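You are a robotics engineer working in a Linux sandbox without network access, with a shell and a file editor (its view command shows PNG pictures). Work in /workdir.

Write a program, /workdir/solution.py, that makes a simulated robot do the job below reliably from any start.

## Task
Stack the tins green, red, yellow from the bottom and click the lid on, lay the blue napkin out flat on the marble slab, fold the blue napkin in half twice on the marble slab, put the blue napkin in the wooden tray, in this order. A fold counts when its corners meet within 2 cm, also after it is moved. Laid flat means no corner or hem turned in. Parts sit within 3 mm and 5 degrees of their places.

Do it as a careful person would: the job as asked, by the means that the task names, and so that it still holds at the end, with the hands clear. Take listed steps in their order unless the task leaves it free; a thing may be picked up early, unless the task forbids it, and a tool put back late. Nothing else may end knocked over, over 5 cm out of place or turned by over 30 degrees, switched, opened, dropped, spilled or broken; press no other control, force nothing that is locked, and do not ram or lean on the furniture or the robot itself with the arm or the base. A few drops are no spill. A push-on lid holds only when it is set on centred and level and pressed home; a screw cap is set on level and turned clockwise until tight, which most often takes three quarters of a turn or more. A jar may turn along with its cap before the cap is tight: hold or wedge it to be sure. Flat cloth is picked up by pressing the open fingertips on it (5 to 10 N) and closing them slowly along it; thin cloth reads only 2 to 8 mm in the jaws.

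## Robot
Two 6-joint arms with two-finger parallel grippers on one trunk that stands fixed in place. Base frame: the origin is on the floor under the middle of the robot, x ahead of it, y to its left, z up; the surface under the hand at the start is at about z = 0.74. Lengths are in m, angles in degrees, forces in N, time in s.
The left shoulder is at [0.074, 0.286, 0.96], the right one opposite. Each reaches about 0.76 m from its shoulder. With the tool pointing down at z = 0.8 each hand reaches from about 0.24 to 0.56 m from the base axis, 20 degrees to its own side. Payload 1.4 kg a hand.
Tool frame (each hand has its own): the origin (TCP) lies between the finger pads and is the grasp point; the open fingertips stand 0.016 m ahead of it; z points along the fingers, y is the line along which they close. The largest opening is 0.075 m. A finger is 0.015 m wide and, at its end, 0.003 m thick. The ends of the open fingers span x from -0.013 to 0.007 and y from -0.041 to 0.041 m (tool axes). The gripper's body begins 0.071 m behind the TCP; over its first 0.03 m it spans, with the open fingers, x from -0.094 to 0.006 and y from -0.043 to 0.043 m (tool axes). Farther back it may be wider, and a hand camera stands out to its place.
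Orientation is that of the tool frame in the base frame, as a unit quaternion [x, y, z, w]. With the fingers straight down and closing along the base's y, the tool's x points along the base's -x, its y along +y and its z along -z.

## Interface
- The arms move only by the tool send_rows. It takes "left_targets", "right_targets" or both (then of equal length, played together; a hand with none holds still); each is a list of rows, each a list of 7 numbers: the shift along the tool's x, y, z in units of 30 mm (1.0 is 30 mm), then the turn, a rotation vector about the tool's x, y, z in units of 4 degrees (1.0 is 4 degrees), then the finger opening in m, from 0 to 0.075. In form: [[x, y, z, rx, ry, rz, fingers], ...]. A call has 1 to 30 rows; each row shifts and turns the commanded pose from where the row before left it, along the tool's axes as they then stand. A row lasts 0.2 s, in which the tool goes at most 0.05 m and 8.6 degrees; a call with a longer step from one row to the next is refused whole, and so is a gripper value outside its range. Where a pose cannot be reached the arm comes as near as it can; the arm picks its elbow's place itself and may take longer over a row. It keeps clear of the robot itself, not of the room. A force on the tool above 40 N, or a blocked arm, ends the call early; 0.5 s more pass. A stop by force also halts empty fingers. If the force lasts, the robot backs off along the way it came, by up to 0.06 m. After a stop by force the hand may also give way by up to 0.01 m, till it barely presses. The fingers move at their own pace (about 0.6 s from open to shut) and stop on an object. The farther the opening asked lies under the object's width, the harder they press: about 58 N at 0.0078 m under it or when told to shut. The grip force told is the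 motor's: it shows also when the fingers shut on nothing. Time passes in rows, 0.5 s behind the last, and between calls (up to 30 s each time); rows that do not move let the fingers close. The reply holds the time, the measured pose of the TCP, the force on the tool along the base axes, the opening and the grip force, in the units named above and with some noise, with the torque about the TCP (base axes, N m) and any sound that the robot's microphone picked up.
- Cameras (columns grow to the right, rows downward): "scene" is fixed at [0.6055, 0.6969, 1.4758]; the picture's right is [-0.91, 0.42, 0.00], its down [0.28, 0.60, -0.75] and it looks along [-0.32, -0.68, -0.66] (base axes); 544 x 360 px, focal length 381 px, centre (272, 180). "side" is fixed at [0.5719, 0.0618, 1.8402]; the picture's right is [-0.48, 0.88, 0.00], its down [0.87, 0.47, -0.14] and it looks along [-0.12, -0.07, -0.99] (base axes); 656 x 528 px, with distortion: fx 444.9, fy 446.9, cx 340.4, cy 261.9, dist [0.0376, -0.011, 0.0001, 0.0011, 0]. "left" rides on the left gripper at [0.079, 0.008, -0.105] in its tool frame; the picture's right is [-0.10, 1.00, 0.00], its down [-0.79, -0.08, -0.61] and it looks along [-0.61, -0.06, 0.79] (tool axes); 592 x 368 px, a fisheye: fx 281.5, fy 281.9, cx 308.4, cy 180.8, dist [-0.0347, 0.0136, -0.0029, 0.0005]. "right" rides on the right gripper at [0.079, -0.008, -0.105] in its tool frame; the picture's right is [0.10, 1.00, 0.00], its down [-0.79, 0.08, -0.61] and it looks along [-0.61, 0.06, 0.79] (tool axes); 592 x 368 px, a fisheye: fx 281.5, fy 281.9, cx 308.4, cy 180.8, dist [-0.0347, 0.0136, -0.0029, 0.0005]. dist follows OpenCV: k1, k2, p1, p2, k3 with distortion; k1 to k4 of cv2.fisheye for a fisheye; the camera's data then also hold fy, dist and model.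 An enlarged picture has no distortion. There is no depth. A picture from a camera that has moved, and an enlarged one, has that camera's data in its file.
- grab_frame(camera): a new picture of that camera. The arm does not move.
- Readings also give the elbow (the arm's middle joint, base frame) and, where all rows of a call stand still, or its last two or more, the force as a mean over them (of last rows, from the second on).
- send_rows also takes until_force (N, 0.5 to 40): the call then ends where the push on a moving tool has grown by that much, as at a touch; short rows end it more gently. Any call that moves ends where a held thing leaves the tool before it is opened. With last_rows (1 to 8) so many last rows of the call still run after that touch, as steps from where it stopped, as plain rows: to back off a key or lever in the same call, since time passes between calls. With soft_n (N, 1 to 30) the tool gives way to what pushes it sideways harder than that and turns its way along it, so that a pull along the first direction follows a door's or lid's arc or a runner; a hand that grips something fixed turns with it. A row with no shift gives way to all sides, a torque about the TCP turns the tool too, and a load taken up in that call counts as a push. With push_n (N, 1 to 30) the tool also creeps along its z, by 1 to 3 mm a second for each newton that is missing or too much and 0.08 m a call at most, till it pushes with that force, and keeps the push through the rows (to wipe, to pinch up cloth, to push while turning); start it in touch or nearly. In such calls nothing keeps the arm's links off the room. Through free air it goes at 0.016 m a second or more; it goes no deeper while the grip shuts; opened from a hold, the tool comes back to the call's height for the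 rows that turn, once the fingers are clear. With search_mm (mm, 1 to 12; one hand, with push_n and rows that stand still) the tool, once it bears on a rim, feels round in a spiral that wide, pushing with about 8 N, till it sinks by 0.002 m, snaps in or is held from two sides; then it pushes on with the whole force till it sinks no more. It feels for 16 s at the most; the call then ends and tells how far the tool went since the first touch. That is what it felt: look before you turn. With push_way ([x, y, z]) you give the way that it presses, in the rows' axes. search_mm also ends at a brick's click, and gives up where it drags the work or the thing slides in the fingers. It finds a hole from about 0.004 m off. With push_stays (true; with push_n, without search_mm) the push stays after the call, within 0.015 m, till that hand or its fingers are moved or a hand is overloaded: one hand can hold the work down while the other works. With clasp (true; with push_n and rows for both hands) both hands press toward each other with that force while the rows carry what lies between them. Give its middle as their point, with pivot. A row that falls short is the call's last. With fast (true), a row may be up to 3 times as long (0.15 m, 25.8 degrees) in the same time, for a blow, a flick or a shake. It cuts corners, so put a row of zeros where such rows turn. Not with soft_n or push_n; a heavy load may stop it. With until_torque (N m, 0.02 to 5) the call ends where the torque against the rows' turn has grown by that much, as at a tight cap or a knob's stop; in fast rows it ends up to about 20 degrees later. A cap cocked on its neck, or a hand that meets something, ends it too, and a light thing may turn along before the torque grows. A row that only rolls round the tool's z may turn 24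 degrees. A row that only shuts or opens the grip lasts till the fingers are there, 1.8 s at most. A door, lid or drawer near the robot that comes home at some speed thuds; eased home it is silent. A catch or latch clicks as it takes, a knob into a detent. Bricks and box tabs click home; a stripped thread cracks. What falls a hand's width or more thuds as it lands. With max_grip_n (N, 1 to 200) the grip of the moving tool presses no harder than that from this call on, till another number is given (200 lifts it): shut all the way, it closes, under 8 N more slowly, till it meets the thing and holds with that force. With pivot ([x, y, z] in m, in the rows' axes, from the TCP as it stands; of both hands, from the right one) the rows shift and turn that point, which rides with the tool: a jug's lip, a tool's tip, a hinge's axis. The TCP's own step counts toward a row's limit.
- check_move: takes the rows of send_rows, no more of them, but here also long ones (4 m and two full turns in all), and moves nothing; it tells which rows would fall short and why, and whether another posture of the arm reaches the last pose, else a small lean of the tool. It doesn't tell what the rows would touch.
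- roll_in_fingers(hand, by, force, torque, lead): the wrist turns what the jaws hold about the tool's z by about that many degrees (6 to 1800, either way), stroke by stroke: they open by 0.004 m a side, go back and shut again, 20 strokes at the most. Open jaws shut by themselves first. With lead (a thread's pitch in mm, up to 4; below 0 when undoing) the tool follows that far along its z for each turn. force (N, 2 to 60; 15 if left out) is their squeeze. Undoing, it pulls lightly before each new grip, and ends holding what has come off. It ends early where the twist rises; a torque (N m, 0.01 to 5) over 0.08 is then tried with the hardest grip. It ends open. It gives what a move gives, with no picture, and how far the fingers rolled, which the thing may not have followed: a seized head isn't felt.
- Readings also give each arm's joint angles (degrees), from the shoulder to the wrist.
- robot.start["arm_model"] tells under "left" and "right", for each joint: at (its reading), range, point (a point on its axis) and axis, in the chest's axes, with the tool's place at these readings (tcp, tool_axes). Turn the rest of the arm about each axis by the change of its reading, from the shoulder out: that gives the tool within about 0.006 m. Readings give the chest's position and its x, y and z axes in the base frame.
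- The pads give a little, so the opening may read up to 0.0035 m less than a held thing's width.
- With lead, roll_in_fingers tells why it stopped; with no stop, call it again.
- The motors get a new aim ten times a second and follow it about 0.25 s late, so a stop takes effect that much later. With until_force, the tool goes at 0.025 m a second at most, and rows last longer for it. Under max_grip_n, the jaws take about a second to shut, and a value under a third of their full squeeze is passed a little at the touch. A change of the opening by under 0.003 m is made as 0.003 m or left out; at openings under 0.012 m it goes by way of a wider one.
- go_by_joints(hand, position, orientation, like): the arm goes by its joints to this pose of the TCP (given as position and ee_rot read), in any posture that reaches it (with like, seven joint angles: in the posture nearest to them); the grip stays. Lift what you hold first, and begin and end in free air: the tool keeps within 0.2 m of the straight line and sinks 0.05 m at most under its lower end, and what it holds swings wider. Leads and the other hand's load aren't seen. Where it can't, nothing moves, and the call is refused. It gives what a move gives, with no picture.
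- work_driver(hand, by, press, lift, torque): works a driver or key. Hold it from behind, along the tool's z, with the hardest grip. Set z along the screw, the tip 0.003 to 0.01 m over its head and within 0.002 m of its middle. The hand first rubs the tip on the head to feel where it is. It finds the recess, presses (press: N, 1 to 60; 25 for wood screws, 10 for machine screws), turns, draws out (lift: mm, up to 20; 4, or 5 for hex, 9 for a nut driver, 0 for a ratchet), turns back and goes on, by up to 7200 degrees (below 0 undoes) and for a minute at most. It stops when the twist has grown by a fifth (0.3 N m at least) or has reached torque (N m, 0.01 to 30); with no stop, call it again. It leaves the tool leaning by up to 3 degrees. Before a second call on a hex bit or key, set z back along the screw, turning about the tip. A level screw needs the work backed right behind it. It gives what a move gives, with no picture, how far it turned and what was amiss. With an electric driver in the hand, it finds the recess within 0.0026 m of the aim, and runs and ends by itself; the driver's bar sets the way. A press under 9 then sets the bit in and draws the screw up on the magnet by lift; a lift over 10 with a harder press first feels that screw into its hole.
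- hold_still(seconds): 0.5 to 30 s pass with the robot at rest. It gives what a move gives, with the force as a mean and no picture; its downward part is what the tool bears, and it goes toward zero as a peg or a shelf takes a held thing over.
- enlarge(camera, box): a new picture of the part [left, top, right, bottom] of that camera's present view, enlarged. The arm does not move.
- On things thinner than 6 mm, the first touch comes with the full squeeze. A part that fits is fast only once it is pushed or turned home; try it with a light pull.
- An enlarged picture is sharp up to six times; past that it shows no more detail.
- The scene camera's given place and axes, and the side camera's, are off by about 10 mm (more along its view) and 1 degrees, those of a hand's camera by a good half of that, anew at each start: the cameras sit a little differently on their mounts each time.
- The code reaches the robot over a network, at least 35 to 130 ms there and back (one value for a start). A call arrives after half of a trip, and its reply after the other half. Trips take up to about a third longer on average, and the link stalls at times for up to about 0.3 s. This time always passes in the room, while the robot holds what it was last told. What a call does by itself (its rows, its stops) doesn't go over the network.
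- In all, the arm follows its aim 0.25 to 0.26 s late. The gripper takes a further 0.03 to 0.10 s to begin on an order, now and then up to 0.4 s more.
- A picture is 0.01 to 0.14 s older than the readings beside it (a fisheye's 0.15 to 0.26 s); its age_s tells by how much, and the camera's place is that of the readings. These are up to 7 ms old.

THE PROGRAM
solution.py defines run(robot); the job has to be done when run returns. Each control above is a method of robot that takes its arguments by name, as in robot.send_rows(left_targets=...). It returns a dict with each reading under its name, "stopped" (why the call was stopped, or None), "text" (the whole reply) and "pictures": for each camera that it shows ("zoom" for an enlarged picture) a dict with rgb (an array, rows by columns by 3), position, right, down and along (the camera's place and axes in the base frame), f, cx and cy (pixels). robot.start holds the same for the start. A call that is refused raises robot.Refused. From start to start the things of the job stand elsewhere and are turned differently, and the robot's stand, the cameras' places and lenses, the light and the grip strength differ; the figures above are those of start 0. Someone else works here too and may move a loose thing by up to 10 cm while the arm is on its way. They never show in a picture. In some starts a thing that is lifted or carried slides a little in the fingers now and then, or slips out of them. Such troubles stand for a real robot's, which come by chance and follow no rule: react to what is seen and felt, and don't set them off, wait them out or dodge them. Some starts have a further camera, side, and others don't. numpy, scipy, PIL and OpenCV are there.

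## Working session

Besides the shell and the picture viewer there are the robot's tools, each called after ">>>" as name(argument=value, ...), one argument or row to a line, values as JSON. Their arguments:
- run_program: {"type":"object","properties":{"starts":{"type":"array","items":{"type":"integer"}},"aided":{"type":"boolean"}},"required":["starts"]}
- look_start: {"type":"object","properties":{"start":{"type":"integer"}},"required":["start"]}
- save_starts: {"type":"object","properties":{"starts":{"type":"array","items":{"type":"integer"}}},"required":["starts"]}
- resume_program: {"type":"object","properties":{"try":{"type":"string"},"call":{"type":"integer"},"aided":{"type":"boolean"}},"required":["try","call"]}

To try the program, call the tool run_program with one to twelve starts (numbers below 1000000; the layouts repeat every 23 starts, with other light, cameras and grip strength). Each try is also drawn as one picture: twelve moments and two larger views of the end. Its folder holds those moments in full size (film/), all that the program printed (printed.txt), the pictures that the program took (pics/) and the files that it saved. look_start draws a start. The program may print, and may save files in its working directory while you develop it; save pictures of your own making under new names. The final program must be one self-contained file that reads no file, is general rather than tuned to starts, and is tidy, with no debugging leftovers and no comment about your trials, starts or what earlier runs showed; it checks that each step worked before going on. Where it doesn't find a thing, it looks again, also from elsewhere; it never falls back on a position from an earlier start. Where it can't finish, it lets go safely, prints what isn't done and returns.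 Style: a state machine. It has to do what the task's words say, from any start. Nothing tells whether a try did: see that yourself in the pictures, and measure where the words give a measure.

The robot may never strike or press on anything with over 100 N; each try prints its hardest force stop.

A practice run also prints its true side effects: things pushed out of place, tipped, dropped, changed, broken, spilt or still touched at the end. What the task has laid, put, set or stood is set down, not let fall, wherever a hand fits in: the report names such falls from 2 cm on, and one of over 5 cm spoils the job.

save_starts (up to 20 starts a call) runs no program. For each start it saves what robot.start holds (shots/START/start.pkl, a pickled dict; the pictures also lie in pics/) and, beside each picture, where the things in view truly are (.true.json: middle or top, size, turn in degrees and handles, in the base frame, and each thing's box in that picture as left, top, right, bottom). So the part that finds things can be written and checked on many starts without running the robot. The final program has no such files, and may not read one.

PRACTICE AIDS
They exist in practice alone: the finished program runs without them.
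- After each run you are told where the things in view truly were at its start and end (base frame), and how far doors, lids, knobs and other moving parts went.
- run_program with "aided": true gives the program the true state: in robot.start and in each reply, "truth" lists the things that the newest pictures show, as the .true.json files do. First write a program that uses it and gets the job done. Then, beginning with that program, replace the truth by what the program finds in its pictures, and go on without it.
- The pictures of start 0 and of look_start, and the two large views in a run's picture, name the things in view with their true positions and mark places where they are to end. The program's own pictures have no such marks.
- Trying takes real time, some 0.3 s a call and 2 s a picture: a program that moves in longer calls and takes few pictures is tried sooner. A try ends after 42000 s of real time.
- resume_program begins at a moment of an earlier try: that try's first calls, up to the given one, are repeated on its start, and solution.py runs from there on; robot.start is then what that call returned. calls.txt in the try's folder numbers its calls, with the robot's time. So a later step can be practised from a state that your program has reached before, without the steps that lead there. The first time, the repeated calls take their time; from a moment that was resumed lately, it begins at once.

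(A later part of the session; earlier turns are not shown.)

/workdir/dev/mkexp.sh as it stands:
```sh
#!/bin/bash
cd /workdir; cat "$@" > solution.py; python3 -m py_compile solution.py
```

```bash
cd /workdir; ls; ls src; wc -l src/*.py solution.py; ls runs | tail -3; cat dev/x.sh
```

```text
__pycache__
bak
dev
exp
pics
runs
shots
solution.py
src
start0
view
a_geometry.py
b1_view.py
b2_tiffin.py
b3_napkin.py
c_rig.py
d_tiffin.py
e_cloth.py
e_napkin.py
f_job.py
   245 src/a_geometry.py
   180 src/b1_view.py
   127 src/b2_tiffin.py
   202 src/b3_napkin.py
   470 src/c_rig.py
   269 src/d_tiffin.py
   323 src/e_cloth.py
   464 src/e_napkin.py
   186 src/f_job.py
  2727 solution.py
  5193 total
236_start189
236_start192
236_start194
#!/bin/bash
cd /workdir; dev/mkexp.sh src/*.py dev/hooks.py dev/jobhooks.py dev/clothhooks.py "$@"
```

```bash
cd /workdir; cat src/c_rig.py
```

```text
# ---------------------------------------------------------------- the arms

# Balls that wrap the hand: x, y, z from the shut fingertips, the share of the opening that adds to y, and the radius.
HAND_BALLS = np.array([[x, side * y, z, side / 2, radius]
                       for x, y, z, radius in [(-0.003, 0.001, -0.012, 0.012), (-0.014, 0.003, -0.042, 0.021),
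                                               (-0.015, 0.008, -0.078, 0.025), (-0.07, 0.008, -0.078, 0.025)]
                       for side in (-1, 1)] + [[0.083, 0, -0.128, 0, 0.025], [-0.044, 0, -0.11, 0, 0.05]])
ARM_RADII = np.r_[HAND_BALLS[:, 4], 0.045, 0.045, 0.05, 0.045, 0.045, 0.055, 0.045, 0.045, 0.055]
NO_ARM = np.zeros((len(ARM_RADII), 3))
OPEN_FINGERTIPS = np.array([[0.0064, -0.039, -0.001], [0.0064, 0.039, -0.001]])
FINGER_SHAPE = np.array([[0.009, -0.002, 0.002], [0.009, 0.006, 0.002], [-0.008, -0.002, 0.002],
                         [-0.06, -0.002, -0.085], [0.004, -0.002, -0.085], [0.004, 0.03, -0.085]])
PALM_SHAPE = np.array(list(itertools.product((-0.094, 0.008), (-0.046, 0.046), (-0.08, -0.117))))


def arms_apart(balls, others):
    squares = np.sum(balls ** 2, -1)[..., None] + np.sum(others ** 2, -1)[..., None, :] - 2 * balls @ np.swapaxes(others, -1, -2)
    return (np.sqrt(np.abs(squares)) - ARM_RADII[:, None] - ARM_RADII).min((-1, -2))


class Arm:
    """One arm: its readings, what it was last told, and how its true pose differs from the read one."""

    # Spreads of the calibrated errors: joint zeros, sag per N m, the camera's mount and the arm's.
    SPREAD = np.r_[np.radians([0.6, 0.6, 0.6, 3, 2.5, 3]), np.radians([0.01, 0.04, 0.04, 0.3, 0.3, 0.3]),
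                   [0.008] * 3, np.radians([0.5] * 3), [0.004] * 3, np.radians([0.3, 1.0, 0.1])]
    SAG = np.radians([0, 0.14, 0, 0.35, 0.7, 0])
    PLAY = np.radians(0.12)

    def __init__(self, name, start):
        self.name = name
        chest = pose(np.array(start["chest axes"]).T, start["chest position"])
        self.chain = Chain(start["arm_model"][name], chest)
        self.lens = View(start["pictures"][name])
        self.mount = inverse(self.chain.tool) @ self.lens.frame
        self.errors = np.zeros(len(self.SPREAD))
        self.play = np.zeros(6)
        self.balance = np.ones(3, np.float32)
        self.read(start)
        self.aim = self.angles
        self.jaw = self.opening

    def read(self, reply):
        axes = Rotation.from_quat(reply[self.name + "_ee_rot"]).as_matrix()
        self.angles = self.chain.solve(pose(axes, reply[self.name + "_position"] + TIP_AHEAD * axes[:, 2]))[0]
        self.opening = float(np.clip(reply[self.name + "_opening"], 0, JAW_OPEN))
        self.posture = {key: [float(value) for value in reply[f"{self.name}_{reading}"]]
                        for key, reading in (("position", "position"), ("orientation", "ee_rot"), ("like", "joint angles"))}
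        self.force = np.array(reply.get(self.name + "_mean force", reply[self.name + "_wrist_force"]))

    def _bend(self, angles, errors):
        """True minus read joint angles."""
        hand = self.chain.forward(angles) @ np.array([-0.04, 0, -0.12, 1])
        return errors[:6] + (self.SAG + errors[6:12]) * self.chain.torques(angles, hand[..., :3], -10 * UP)

    def _stand(self, errors):
        """How the whole arm is displaced; the readings are about right in the home posture."""
        home = self.chain.forward(self.chain.home + self._bend(self.chain.home, errors))
        return shifted(small_pose(errors[18:]), self.chain.tool[:3, 3]) @ pose(np.eye(3), -home[:3, 3])

    def true_pose(self, angles, errors=None, play=None):
        errors = self.errors if errors is None else errors
        bent = angles + self._bend(angles, errors) + (self.play if play is None else play)
        return self._stand(errors) @ self.chain.forward(bent)

    def camera_in_hand(self, errors=None):
        errors = self.errors if errors is None else errors
        return self.mount @ small_pose(errors[12:18])

    def solve(self, target):
        """The joint readings at which the hand truly has a pose, and the degrees of room there."""
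        angles, room = self.chain.solve(inverse(self._stand(self.errors)) @ target)
        angles = angles - self._bend(angles, self.errors) - self.play
        return angles, np.minimum(self.chain.solve(self.chain.forward(angles))[1], room + 2)

    @property
    def pose(self):
        return self.true_pose(self.angles)

    @property
    def tip(self):
        return self.pose[:3, 3]

    def shifted_aims(self, shifts):
        return self.solve(shifted(self.true_pose(self.aim), shifts))[0]

    def pushing(self, targets, force):
        """The aims with which the soft joints exert a force at the fingertips in these poses."""
        angles = self.solve(targets)[0]
        return angles + self.chain.torques(angles, targets[..., :3, 3], force) / JOINT_STIFFNESS

    def rows(self, track, openings):
        """The rows for send_rows that lead through a list of joint aims."""
        poses = self.chain.forward(track) @ pose(np.eye(3), -TIP_AHEAD * UP)
        steps = inverse(poses[:-1]) @ poses[1:]
        return np.c_[steps[:, :3, 3] / 0.03, np.degrees(rotvec_of(steps[:, :3, :3])) / 4, np.broadcast_to(openings, len(steps))]

    def outward(self, point):
        return bearing(point - self.chain.foot)

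    def distance(self, point):
        return norm(level(point - self.chain.foot))

    def balls(self, angles, opening=None):
        """The middles of balls with ARM_RADII that wrap the arm, from the fingertips to the shoulder."""
        points, axes = self.chain.joints(angles)
        shoulder, elbow, knuckle, wrist = np.moveaxis(points[..., 1:5, :], -2, 0)
        motor = wrist - 0.06 * self.chain.signs[4] * axes[..., 4, :]
        limbs = np.stack([motor, wrist, *np.linspace(knuckle, elbow, 4), *np.linspace(elbow, shoulder, 4)[1:]], -2)
        hand = HAND_BALLS[:, :3] + HAND_BALLS[:, 3:4] * [0, self.opening if opening is None else opening, 0]
        return np.concatenate([apply(self.true_pose(angles), hand), limbs], -2)


class Rig:
    """Both arms with their cameras, and what they have to keep clear of."""

    def __init__(self, robot):
        self.robot = robot
        self.arms = self.left, self.right = [Arm(name, robot.start) for name in HANDS]
        self.slab, self.tray = None, None
        self.posts = {"mast": (2 * UP, 0.04)}
        self.time, self.sounds = 0.0, ""
        self.random = np.random.default_rng(0)

    def other(self, arm):
        return self.right if arm is self.left else self.left

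    def nearer(self, point):
        return min(self.arms, key=lambda arm: arm.distance(point))

    @property
    def table(self):
        return TABLE_HEIGHT if self.slab is None else self.slab.centre[2] - SLAB_THICKNESS

    def on_surface(self, points):
        heights = SLAB_THICKNESS * (self.slab.beyond(level(points)) < 0)
        if self.tray is not None:
            beyond = self.tray.beyond(level(points))
            heights = np.select([beyond < -TRAY_WALL, beyond < 0], [TRAY_FLOOR, TRAY_HEIGHT], heights)
        return at_height(points, self.table + heights)

    # ------------------------------------------------------------ keeping clear

    def clearance(self, arm, angles, opening=JAW_OPEN, ignore=(), other_balls=None):
        """The least distance of the arm from the table, the robot and the upright things in posts."""
        balls, other = arm.balls(angles, opening), self.other(arm)
        others = other.balls(other.angles) if other_balls is None else other_balls
        hand, both_radii = slice(len(HAND_BALLS)), ARM_RADII[:, None] + ARM_RADII
        past_trunk = np.where(LEFT, np.abs(balls), balls) - np.abs(arm.chain.foot) - [0.11, 0.12, -0.05]
        gaps = [(balls[..., 4:, 2] - ARM_RADII[4:]).min(-1) - self.table - TRAY_HEIGHT + 0.004,
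                arms_apart(balls, others),
                (norm(balls[..., hand, None, :] - balls[..., None, -3:, :]) - both_radii[hand, -3:]).min((-1, -2)) - 0.015,
                (norm(np.maximum(past_trunk, 0)) - ARM_RADII)[..., :-3].min(-1)]
        for name, (top, radius) in self.posts.items():
            if name not in ignore:
                beside, above = norm(level(balls - top)) - radius, balls[..., 2] - top[2]
                gaps.append((np.hypot(np.maximum(beside, 0), np.maximum(above, 0)) - ARM_RADII).min(-1))
        return np.min(gaps, axis=0)

    def strain(self, arm, targets, opening, ignore=(), other_balls=None):
        """A cost for poses: small in easy reach, infinite out of reach or too close to something."""
        angles, room = arm.solve(targets)
        clear = self.clearance(arm, angles, opening, ignore, other_balls)
        cost = np.maximum(12 - room, 0) / 12 + np.maximum(0.025 - clear, 0) / 0.025
        return np.where((room > 2) & (clear > 0.004), cost, np.inf)

    @staticmethod
    def cheapest_route(arm, options, costs, start):
        """Picks one pose from each row of options so that costs and joint travel are least; returns poses and cost."""
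        totals, previous, choices = np.zeros(1), arm.solve(start)[0][None], []
        for angles, cost in zip(arm.solve(options)[0], costs):
            ways = totals + 10 * cdist(angles, previous, "sqeuclidean")
            totals, previous = ways.min(1) + cost, angles
            choices.append(ways.argmin(1))
        picks = [totals.argmin()]
        for choice in choices[:0:-1]:
            picks.insert(0, choice[picks[0]])
        return options[np.arange(len(options)), picks], totals.min()

    # ------------------------------------------------------------ moving

    def note(self, reply):
        for arm in self.arms:
            arm.read(reply)
        self.time = reply["time"]
        self.sounds += " ".join(line for line in reply["text"].splitlines() if line.startswith("heard"))

    def wait(self, seconds=0.5):
        self.note(self.robot.hold_still(seconds=seconds))

    def send(self, tracks, jaws=None):
        """Plays one list of joint aims per arm, a row each; a step that is too long for a row is halved."""
        tracks = {arm: np.array([arm.aim, *track]) for arm, track in tracks.items()}
        rows = {arm: arm.rows(track, (jaws or {}).get(arm, arm.jaw)) for arm, track in tracks.items()}
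        too_long = np.any([(norm(steps[:, :3]) > 1.63) | (norm(steps[:, 3:6]) > 2.1) for steps in rows.values()], axis=0)
        if too_long.any():
            long = np.flatnonzero(too_long)
            return self.send({arm: np.insert(track[1:], long, (track[long] + track[long + 1]) / 2, 0) for arm, track in tracks.items()},
                             {arm: np.repeat(steps[:, 6], 1 + too_long) for arm, steps in rows.items()})
        for first in range(0, len(too_long), 30):
            reply = self.robot.send_rows(**{arm.name + "_targets": rows[arm][first:first + 30].tolist() for arm in rows})
            self.note(reply)
            for arm, track in tracks.items():
                arm.aim, arm.jaw = track[:first + 31][-1], rows[arm][:first + 30][-1, 6]
            if reply["stopped"] or "out of reach" in reply["text"]:
                for arm in tracks:
                    self.relax(arm)
            if reply["stopped"]:
                raise Setback(reply["stopped"])

    def relax(self, arm):
        """Aims an arm at where it is, so that the aim from which rows count is known again."""
        arm.aim = arm.angles
        with contextlib.suppress(self.robot.Refused):
            self.note(self.robot.go_by_joints(hand=arm.name, **arm.posture))

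    def swing(self, goals, pace=0.045):
        """Moves arms straight in joint space."""
        count = 1
        while True:
            tracks = {arm: np.linspace(arm.aim, goal, count + 1) for arm, goal in goals.items()}
            steps = [gap(arm.chain.forward(track[:-1]), arm.chain.forward(track[1:])) for arm, track in tracks.items()]
            excess = max(max(way.max() / pace, angle.max() / 8) for way, angle in steps)
            if excess <= 1:
                return self.send({arm: track[1:] for arm, track in tracks.items()})
            count = int(np.ceil(count * excess))

    def follow(self, routes, pace=0.03):
        """Moves hands together along straight lines through lists of poses; pace is in metres a row."""
        routes = {arm: np.array([arm.true_pose(arm.aim), *route]) for arm, route in routes.items()}
        needs = [np.maximum(way / pace, angle / 7) for way, angle in (gap(r[:-1], r[1:]) for r in routes.values())]
        counts = np.maximum(np.ceil(np.max(needs, axis=0)), 1).astype(int)
        tracks = {}
        for arm, route in routes.items():
            poses = np.concatenate([blend(a, b, np.arange(1, n + 1) / n) for a, b, n in zip(route, route[1:], counts)])
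            angles, room = arm.solve(poses)
            if room.min() < -12:
                raise Setback(f"the {arm.name} arm cannot follow its way")
            tracks[arm] = np.clip(angles, *arm.chain.limits.T)
        self.send(tracks)

    def go(self, arm, target, pace=0.03):
        self.follow({arm: [target]}, pace)

    def travel(self, arm, target, opening=JAW_OPEN):
        """Takes an empty hand to a pose, by a detour if something is in the way."""
        self.relax(arm)
        goal, widest = arm.solve(target)[0], max(opening, arm.opening)
        arm.jaw = opening
        need = min(0.025, self.clearance(arm, np.array([arm.angles, goal]), widest).min() - 0.003)
        if self.clearance(arm, np.linspace(arm.angles, goal, 25), widest).min() < need:
            middle = (arm.angles + goal) / 2
            vias = middle + self.random.normal(size=(200, 6)) * np.linspace(0.1, 0.6, 200)[:, None]
            vias, room = arm.chain.solve(arm.chain.forward(vias))
            vias = vias[room > 3]
            ways = np.concatenate([np.linspace(arm.angles, vias, 14), np.linspace(vias, goal, 14)])
            clear = self.clearance(arm, ways, widest).min(0)
            if clear.max() < min(need, 0.003):
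                raise Setback(f"no free way for the {arm.name} arm")
            self.swing({arm: vias[np.argmax(np.minimum(clear, need) - 0.002 * norm(vias - middle))]})
        self.swing({arm: goal})

    def settle(self, targets, within=0.001, tries=8):
        """Nudges the aims until the joints' friction and sag no longer keep the hands off their poses."""
        for _ in range(tries):
            aims = {}
            for arm, target in targets.items():
                way, angle = gap(arm.pose, target)
                if way > within or angle > 1.0:
                    aims[arm] = arm.aim + np.clip(arm.solve(target)[0] - arm.angles, -0.03, 0.03)
            if not aims:
                break
            self.swing(aims)

    def press(self, forces, rows=2, air=0.0):
        """Goes through a gap of air, then shifts the aims so that the soft joints add these forces at the fingertips."""
        tracks = {}
        for arm, force in forces.items():
            touch = arm.shifted_aims(air * unit(force))
            tracks[arm] = np.linspace(touch, touch + arm.chain.torques(arm.angles, arm.tip, force) / JOINT_STIFFNESS, rows + 1)
        self.send(tracks)

    def set_jaws(self, openings):
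        self.send({arm: [arm.aim] for arm in openings}, openings)

    def rest_pose(self, arm):
        side = np.sign(arm.chain.foot[1])
        return hand_pose(at_height(arm.chain.foot + 0.27 * heading(0.7 * side), 1.03), 0.7 * side, 0.4)

    def rest(self, arm):
        if gap(arm.pose, self.rest_pose(arm))[0] > 0.03:
            self.travel(arm, self.rest_pose(arm))

    # ------------------------------------------------------------ looking

    def sight(self, arm, poses, points):
        """Which points the camera would see, past its open fingers and the other arm, from hand poses."""
        cameras = poses @ arm.camera_in_hand()
        local = apply(inverse(cameras), points)
        across, down = np.moveaxis(local[..., :2] / np.maximum(local[..., 2:], 1e-3), -1, 0)
        past_fingers = (down < -0.16 + 0.7 * np.clip(np.abs(across) - 0.35, 0, 0.6)) | ((np.abs(across) < 0.18) & (down < 0.2))
        other = self.other(arm)
        eyes = cameras[..., None, :3, 3]
        balls = other.balls(other.angles) - eyes
        rays = unit(points - eyes)
        along = np.maximum(rays @ np.swapaxes(balls, -1, -2), 0)
        past_arm = (norm(balls)[..., None, :] ** 2 - along ** 2 > ARM_RADII ** 2)[..., 2:].all(-1)
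        return past_fingers & past_arm & (np.abs(across) < 1.0) & (down > -1.05)

    def lookouts(self, arm, middle, heights, count=6000):
        """Reachable, clear hand poses around a point, and their joint angles."""
        random = self.random.uniform
        swing = arm.outward(middle) + random(-0.7, 0.7, count)
        tips = at_height(arm.chain.foot + random(0.15, 0.62, (count, 1)) * heading(swing), self.table + random(*heights, count))
        poses = hand_pose(tips, swing + random(-1.8, 1.8, count), random(0, 0.9, count), swing + random(-1.2, 1.2, count))
        poses = poses[(arm.chain.solve(poses)[1] > 7) & (tips[:, 0] > 0.24) & (np.abs(swing) < 1.2)]
        angles = arm.solve(poses)[0]
        clear = self.clearance(arm, angles) > 0.03
        return poses[clear], angles[clear]

    def go_look(self, arm, points, steepness=1.0, away_from=None):
        """Takes an open hand to where its camera sees the points at about that sine of slope, and returns the view."""
        poses, angles = self.lookouts(arm, points.mean(0), (0.14, 0.45))
        eyes = (poses @ arm.camera_in_hand())[:, :3, 3]
        score = (4 * self.sight(arm, poses, points).mean(1) - 2 * np.abs(unit(eyes[:, None] - points)[..., 2] - steepness).mean(1)
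                 - 0.05 * np.abs(angles - arm.angles).max(1))
        if away_from is not None:
            score += 3 * np.minimum(norm(eyes - away_from), 0.2)
        best = np.argsort(-score)[:30]
        direct = self.clearance(arm, np.linspace(arm.angles, angles[best], 12)[2:]).min(0) > 0.025
        for choice in best[np.argsort(-score[best] - 0.3 * direct)][::10]:
            with contextlib.suppress(Setback):
                self.travel(arm, poses[choice])
                return self.look(arm, points)
        raise Setback(f"the {arm.name} arm cannot get to where it would see")

    def snapshot(self, arm, points):
        """An enlarged picture from a hand's camera that takes in the points, with the robot masked out."""
        self.wait()
        lens = arm.lens
        lens.frame = arm.pose @ arm.camera_in_hand()
        pixels = np.clip(lens.project(points), [60, 0], lens.size - [60, 0])
        low = np.minimum(pixels.min(0), lens.size - 100)
        box = np.r_[low, np.maximum(pixels.max(0), low + [100, 40])]
        view = View(self.robot.enlarge(camera=arm.name, box=[int(v) for v in box])["pictures"]["zoom"], arm.balance)
        view.frame = lens.frame
        view.cover(apply(arm.pose, PALM_SHAPE))
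        for side in (-1, 1):
            view.cover(apply(arm.pose, (FINGER_SHAPE + [0, arm.opening / 2, 0]) * [1, side, 1]))
        other = self.other(arm)
        for middle, radius in zip(other.balls(other.angles), ARM_RADII):
            view.cover(middle + ring(0, radius) @ turn_onto(UP, middle - view.eye).T)
        return view

    def register(self, arm, view, spread, doubts):
        """Corrects a view's pose, and the arm's play with it, by the slab's edges; returns those edges."""
        def camera(play):
            return arm.true_pose(arm.angles, play=play) @ arm.camera_in_hand()

        for doubt in doubts:
            edges = slab_edges(view, self.slab, doubt)
            arm.play = least_squares(lambda play: np.r_[edge_misfit(camera(play), edges, self.slab), play / spread],
                                     np.zeros(6), loss="soft_l1", x_scale=0.01).x
            view.frame = camera(arm.play)
        return edges

    def look(self, arm, points):
        arm.play = np.zeros(6)
        view = self.snapshot(arm, points)
        self.register(arm, view, Arm.PLAY, [0.02])
        return view

    # ------------------------------------------------------------ calibrating

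    def locate_slab(self):
        """Finds the slab roughly, from the hands' present places or else from others."""
        for swing in (None, 0.0, -0.6, 0.6):
            if swing is not None:
                self.swing({arm: arm.solve(hand_pose(at_height(arm.chain.foot + 0.27 * heading(swing), 1.0), swing, 0.25))[0]
                            for arm in self.arms})
            cameras = HANDS + ("scene",)
            views = [View(self.robot.grab_frame(camera=name)["pictures"][name]) for name in cameras]
            score, slab = max((find_slab(view) for view in views), key=lambda found: found[0])
            if score > 0.45:
                self.slab = slab
                return
        raise Setback("the marble slab is not in sight")

    def measure_fingertips(self, arm):
        """Holds the open fingers in front of the slab and returns the rays to their tips."""
        poses, angles = self.lookouts(arm, self.slab.centre, (0.12, 0.2))
        eyes = (poses @ arm.camera_in_hand())[:, None, :3, 3]
        rays = unit(apply(poses, OPEN_FINGERTIPS) - eyes)
        behind = eyes + rays * (self.slab.centre[2] - eyes[..., 2:]) / np.minimum(rays[..., 2:], -0.01)
        order = np.argsort(self.slab.beyond(behind).max(1) + 0.02 * np.abs(angles - arm.angles).max(1))
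        for choice in order[:40:10]:
            self.travel(arm, poses[choice])
            tips = apply(arm.pose, OPEN_FINGERTIPS)
            view = self.snapshot(arm, apply(arm.pose, ring(0, 0.058)))
            rays = find_fingertips(view, view.project(tips))
            if rays is not None:
                return rays
        raise Setback(f"the {arm.name} fingertips cannot be made out")

    def sight_slab(self, arm, count=10):
        """Views the slab from postures that differ much; returns joint angles, view and edge rays for each."""
        outline = self.slab.outline(8)
        poses, angles = self.lookouts(arm, self.slab.centre, (0.12, 0.35))
        seen = self.sight(arm, poses, outline).mean(1)
        good = seen >= min(0.6, np.percentile(seen, 90))
        poses, angles, chosen = poses[good], angles[good], [seen[good].argmax()]
        weights = np.array([2, 2, 1.5, 2, 2, 0.7])
        while len(chosen) < count:
            chosen.append(norm((angles[:, None] - angles[chosen]) * weights).min(1).argmax())
        sightings = []
        while chosen:
            nearest = min(chosen, key=lambda i: np.abs(angles[i] - arm.angles).max())
            chosen.remove(nearest)
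            self.travel(arm, poses[nearest])
            view = self.snapshot(arm, Square(self.slab.centre, self.slab.yaw, SLAB_SIDE + 0.08).outline(4))
            edges = self.register(arm, view, 0.06, [0.13, 0.05, 0.012])
            arm.play = np.zeros(6)
            if len(set(edges[:, 0])) >= 3:
                sightings.append((arm.angles, view, edges))
        if len(sightings) < 6:
            raise Setback(f"the {arm.name} camera saw too little of the slab")
        return list(zip(*sightings))

    def calibrate(self):
        """Fits both arms' errors and the slab's place to views of the slab and of the fingertips."""
        angles, views, edges, tips = {}, {}, {}, {}
        for arm in self.arms:
            self.rest(self.other(arm))
            angles[arm], views[arm], edges[arm] = self.sight_slab(arm)
            tips[arm] = self.measure_fingertips(arm)
        spread = np.r_[0.05, 0.05, 0.003, 0.1, Arm.SPREAD, Arm.SPREAD]

        def unpack(values):
            values = values * spread
            slab = Square(self.slab.centre + values[:3], self.slab.yaw + values[3], SLAB_SIDE)
            return slab, dict(zip(self.arms, values[4:].reshape(2, -1)))

        def cameras(arm, errors):
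            return arm.true_pose(np.array(angles[arm]), errors[arm]) @ arm.camera_in_hand(errors[arm])

        def misfit(values):
            slab, errors = unpack(values)
            parts = [values]
            for arm in self.arms:
                rays = unit(apply(inverse(arm.camera_in_hand(errors[arm])), OPEN_FINGERTIPS))
                parts.append((rays - tips[arm]).ravel() / 0.002)
                parts += [edge_misfit(camera, seen, slab) / 2 for camera, seen in zip(cameras(arm, errors), edges[arm])]
            return np.concatenate(parts)

        values = np.zeros(len(spread))
        for doubt in (0.015, 0.006, 0.004):
            values = least_squares(misfit, values, loss="soft_l1", max_nfev=25, ftol=1e-4).x
            slab, errors = unpack(values)
            for arm in self.arms:
                for view, camera in zip(views[arm], cameras(arm, errors)):
                    view.frame = camera
                edges[arm] = [slab_edges(view, slab, doubt) for view in views[arm]]
        if np.median(np.abs(misfit(values))) > 0.7 or min(sum(map(len, edges[arm])) for arm in self.arms) < 500:
            raise Setback("the views of the slab do not agree")
        self.slab = slab
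        for arm in self.arms:
            arm.errors = errors[arm]
            arm.balance = arm.balance * white_balance(views[arm], slab)
```

```bash
cd /workdir; cat src/d_tiffin.py
```

```text
# ---------------------------------------------------------------- handling the tiffin

PARTS = ("green", "red", "yellow", "lid")


class Tiffin:
    """The tins and the lid: where they are, how far the stack has got, and how they are moved."""

    def __init__(self, rig):
        self.rig = rig
        self.places = {}
        self.stack = [PARTS[0]]
        self.carrier, self.load, self.grip, self.origin = None, None, None, None

    @property
    def next(self):
        return (*PARTS, None)[len(self.stack)]

    @staticmethod
    def own_height(name):
        return LID_HEIGHT if name == "lid" else RIM_HEIGHT

    def resting(self, name, spot):
        """Where a part's rim is if the part, or the stack that it tops, stands at a spot."""
        tiers = self.stack.index(name) if name in self.stack else 0
        return self.rig.on_surface(spot) + (self.own_height(name) + tiers * TIN_PITCH) * UP

    def seat(self, name):
        """Where the rim of the next part belongs."""
        return self.places[self.stack[-1]] + (LID_PITCH if name == "lid" else TIN_PITCH) * UP

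    def record(self, name, place):
        self.places[name] = place
        self.rig.posts[name] = (place + 0.004 * UP, LID_RADIUS)
        if name == "lid":
            self.rig.posts["knob"] = (place + KNOB_HEIGHT * UP, 0.013)

    def forget(self, name):
        self.places.pop(name, None)
        for post in (name, "knob") if name == "lid" else (name,):
            self.rig.posts.pop(post, None)

    # ------------------------------------------------------------ finding

    def spot(self, view, name, around):
        """Looks for a part in a view and records where it is."""
        guesses = [self.resting(name, place) for place in part_candidates(view, name, self.resting(name, around))]
        if name == self.next and self.stack[-1] in self.places:
            guesses.append(self.seat(name))
        fits = [fit_tilted(view, name, pose(np.eye(3), guess), 0.016, (0.002, 0.02)) for guess in guesses]
        fits = [(rim, found) for rim, found in fits if found > 0.43 and is_part(view, name, rim)]
        if fits:
            self.record(name, max(fits, key=lambda fit: fit[1])[0][:3, 3])
        return bool(fits)

    def survey(self):
        """Finds the top of the stack and the loose parts: where they were last seen, then all round the slab."""
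        rig, missing = self.rig, list(PARTS[len(self.stack) - 1:])
        zones = [(name, self.places[name]) for name in missing if name in self.places]
        zones += [(None, rig.slab.centre + [x, y, 0]) for x, far in ((-0.1, 0.3), (-0.05, 0.15), (-0.1, 0.42), (0.03, 0.33))
                  for y in (far, -far)]
        for sought, zone in zones:
            if missing and sought in missing + [None]:
                arm = rig.nearer(zone)
                rig.rest(rig.other(arm))
                view = rig.go_look(arm, disc(zone, 0.19), steepness=0.8)
                missing = [name for name in missing if not self.spot(view, name, zone)]
                if self.next not in missing and self.stack[-1] in missing and self.is_on_stack(self.next):
                    missing.remove(self.stack[-1])
        if missing:
            raise Setback("not in sight: " + ", ".join(missing))

    def is_on_stack(self, name):
        return self.stack[-1] in self.places and norm(self.places[name] - self.seat(name)) < 0.025

    def refind(self, arm, name):
        """Measures a part from close by, where it is expected; returns the frame of its rim."""
        view = self.rig.look(arm, ring(self.places[name], 0.075))
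        rim, found = fit_tilted(view, name, pose(np.eye(3), self.places[name]), 0.02, (0.004, 0.06))
        if found < 0.35 or not is_part(view, name, rim):
            raise Setback(f"the {name} part is not where it was")
        self.record(name, rim[:3, 3])
        return rim

    # ------------------------------------------------------------ planning

    def holds(self, arm, name, grip, place, opening=0.04):
        """Hand poses all round a part's axis that hold it at a place, and their costs."""
        yaws = np.radians(np.arange(-100, 101, 10))
        poses = pose(yawed(arm.outward(place) + yaws), place) @ inverse(grip)
        own = [post for post, (top, _) in self.rig.posts.items() if post == name or norm(level(top - place)) < 0.03]
        costs = sum(self.rig.strain(arm, shifted(poses, lift * UP), opening, own) for lift in (0, 0.045))
        return poses, costs + 0.3 * yaws ** 2

    def best_hold(self, arm, name, grip, place):
        poses, costs = self.holds(arm, name, grip, place)
        return poses[costs.argmin()], costs.min()

    def best_grip(self, arm, name, start, goal):
        """The part's pose in the hand that suits both ends of a way best, and its cost."""
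        bites = [[0, 0, KNOB_HEIGHT - 0.012]] if name == "lid" else [[0, side * RIM_RADIUS, -0.014] for side in (-1, 1)]
        options = []
        for bite, tilt in itertools.product(bites, np.radians([-20, -10, 0, 10, 20, 30])):
            grip = shifted(inverse(hand_pose(bite, 0.0, tilt)), [-0.003, 0, 0])
            cost = sum(self.best_hold(arm, name, grip, place)[1] for place in (start, goal))
            options.append((grip, cost + 2 * (tilt - 0.17) ** 2))
        return min(options, key=lambda option: option[1])

    def plan(self, name):
        """The arm, grip and goal for a part's next trip: onto the stack, or to where the other arm can take over."""
        rig, start, seat = self.rig, self.places[name], self.seat(name)
        builder = rig.nearer(seat)
        for arm in rig.arms:
            rig.rest(arm)
        grip, cost = self.best_grip(builder, name, start, seat)
        trips = [(cost - 1.5, builder, grip, seat)]
        if cost > 1.5:
            helper = rig.other(builder)
            spots = [self.resting(name, spot) for spot in Plan([0.35, 0, 0], 0.12, 0.02).points.reshape(-1, 3)]
            spots += list(Plan(self.resting(name, rig.slab.centre), 0.12, 0.04).points.reshape(-1, 3))
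            spots = [spot for spot in spots if rig.slab.beyond(spot) < -0.06 and self.is_free(name, spot, 0.12)]
            for spot in sorted(spots, key=lambda spot: max(arm.distance(spot) for arm in rig.arms))[:12:4]:
                grip, cost = self.best_grip(helper, name, start, spot)
                trips.append((cost + self.best_grip(builder, name, spot, seat)[1], helper, grip, spot))
        cost, *trip = min(trips, key=lambda trip: trip[0])
        if np.isinf(cost):
            raise Setback(f"the {name} part is out of reach")
        return trip

    def is_free(self, name, spot, room):
        return all(norm(level(spot - place)) > room for other, place in self.places.items() if other != name)

    # ------------------------------------------------------------ moving a part

    def pick_up(self, arm, name, grip):
        rig = self.rig
        hold = self.best_hold(arm, name, grip, self.places[name])[0]
        rig.travel(arm, shifted(hold, 0.06 * UP), 0.046 if name == "lid" else 0.03)
        upright = (hold @ grip)[:3, :3]
        for lift in (0.04, 0.025):
            rig.go(arm, shifted(hold, lift * (hold @ grip)[:3, 2]))
            rim = self.refind(arm, name)
            tilt = norm(rim[:2, 2])
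            hold = pose(turn_onto(UP, rim[:3, 2]) @ upright if tilt > 0.07 else upright, rim[:3, 3]) @ inverse(grip)
        rig.go(arm, hold, 0.012)
        rig.settle({arm: hold}, 0.0012)
        rig.set_jaws({arm: 0.0})
        self.carrier, self.load, self.grip, self.origin = arm, name, grip, self.places[name]
        self.forget(name)
        rig.go(arm, shifted(hold, (0.018 + 0.07 * tilt) * UP), 0.008)
        self.check_grip()

    def check_grip(self):
        """Measures how the carried part sits in the hand; returns the view."""
        arm, name = self.carrier, self.load
        view = self.rig.look(arm, ring(self.held[:3, 3], 0.07))
        rim, found = fit_tilted(view, name, self.held, 0.012, (0.004, 0.12))
        if found < 0.35 or gap(rim, self.held)[0] > 0.015:
            raise Setback(f"the {name} part does not sit in the hand")
        self.grip = inverse(arm.pose) @ rim
        return view

    @property
    def held(self):
        return self.carrier.pose @ self.grip

    def hand_for(self, place, yaw=None):
        """The hand pose that holds the carried part level at a place."""
        return pose(yawed(bearing(self.held[:3, 0]) if yaw is None else yaw), place) @ inverse(self.grip)

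    def carry(self, goal):
        """Takes the part to just over a goal, low above whatever it passes."""
        rig, arm, name = self.rig, self.carrier, self.load
        ends = np.array([self.held[:3, 3], goal])
        way = arm.chain.foot + np.linspace(*arm.distance(ends), 25)[:, None] * heading(np.linspace(*arm.outward(ends), 25))
        floor = np.where(rig.slab.beyond(way) < 0.06, rig.slab.centre[2], rig.table)
        for top, radius in (post for other, post in rig.posts.items() if other != "mast"):
            floor = np.where(norm(level(way - top)) < radius + 0.06, np.maximum(floor, top[2]), floor)
        way[:, 2] = (floor - 1.5 * norm(level(way[:, None] - way))).max(1) + self.own_height(name) + 0.016
        options = self.hand_for(way[:, None], bearing(self.held[:3, 0]) + np.radians(np.arange(-180, 180, 3)))
        route, cost = rig.cheapest_route(arm, options, 0.1 * rig.strain(arm, options, arm.opening), arm.pose)
        if np.isinf(cost):
            raise Setback(f"no free way for the {name} part")
        rig.follow({arm: route}, 0.025)

    def aim_at_stack(self):
        """Brings the carried part over the stack's top, both seen in the same pictures."""
        rig, arm, base = self.rig, self.carrier, self.stack[-1]
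        for doubt in (0.015, 0.005):
            rig.settle({arm: self.hand_for(self.seat(self.load) + 0.022 * UP)}, 0.0015)
            rim, found = fit_part(self.check_grip(), base, pose(np.eye(3), self.places[base]), doubt, (0.001, 0.003))
            if found < 0.16:
                raise Setback("the stack is not where it was")
            self.record(base, rim[:3, 3])

    def lower(self, goal):
        """Lowers the carried part, level and in small checked steps, till it rests at the goal."""
        rig, arm, yaw = self.rig, self.carrier, bearing(self.held[:3, 0])
        rig.settle({arm: self.hand_for(goal + 0.011 * UP, yaw)}, 0.001, 3)
        self.check_grip()
        for lift, tries in ((0.009, 5), (0.006, 3), (0.003, 2), (-0.002, 1)):
            rig.settle({arm: self.hand_for(goal + lift * UP, yaw)}, 0.0008, tries)

    def press_home(self):
        """Presses the part onto the stack: a tin lightly, the lid till it snaps in."""
        rig, arm = self.rig, self.carrier
        relaxed = arm.aim
        rig.press({arm: -4 * UP})
        for _ in range(10):
            if self.load == "lid" and not self.has_snapped() and norm(arm.force) < 33:
                rig.press({arm: -4 * UP})
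        rig.swing({arm: relaxed}, 0.015)

    def has_snapped(self):
        return "snap" in self.rig.sounds or "click" in self.rig.sounds

    def let_go(self):
        rig, arm = self.rig, self.carrier
        self.carrier = None
        rig.set_jaws({arm: arm.opening + 0.024})
        rig.go(arm, shifted(arm.pose, 0.04 * UP), 0.012)

    def put_back(self):
        """Sets a part that is still in the hand down where it came from, or else where it is."""
        if self.carrier is None:
            return
        try:
            if self.carrier.opening > 0.0015:
                try:
                    if norm(level(self.held[:3, 3] - self.origin)) > 0.02:
                        self.carry(self.origin)
                except Setback:
                    self.origin = self.resting(self.load, self.held[:3, 3])
                self.rig.go(self.carrier, self.hand_for(self.origin), 0.008)
        finally:
            self.record(self.load, self.held[:3, 3])
            self.let_go()

    def move_next(self):
        """Takes the next part one trip further, and counts it to the stack if it is then seated there."""
        name = self.next
        arm, grip, goal = self.plan(name)
        onto_stack = np.allclose(goal, self.seat(name))
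        if onto_stack and not self.is_on_stack(name):
            self.check_stack(arm)
        self.pick_up(arm, name, grip)
        self.carry(self.seat(name) if onto_stack else goal)
        if onto_stack:
            self.aim_at_stack()
            goal, self.rig.sounds = self.seat(name), ""
        self.lower(goal)
        if onto_stack:
            self.press_home()
        self.record(name, goal)
        if name == "lid" and onto_stack and self.has_snapped():
            self.stack.append(name)
        self.let_go()
        rim = self.refind(arm, name)
        if name != "lid" and onto_stack and norm(rim[:2, 2]) < 0.04 and rim[2, 3] < goal[2] + 0.004:
            self.stack.append(name)

    def check_stack(self, arm):
        """Measures the stack's top from close by."""
        base = self.stack[-1]
        grip = inverse(hand_pose(0.04 * UP, 0.0, 0.2))
        self.rig.travel(arm, self.best_hold(arm, base, grip, self.places[base])[0])
        self.refind(arm, base)
```

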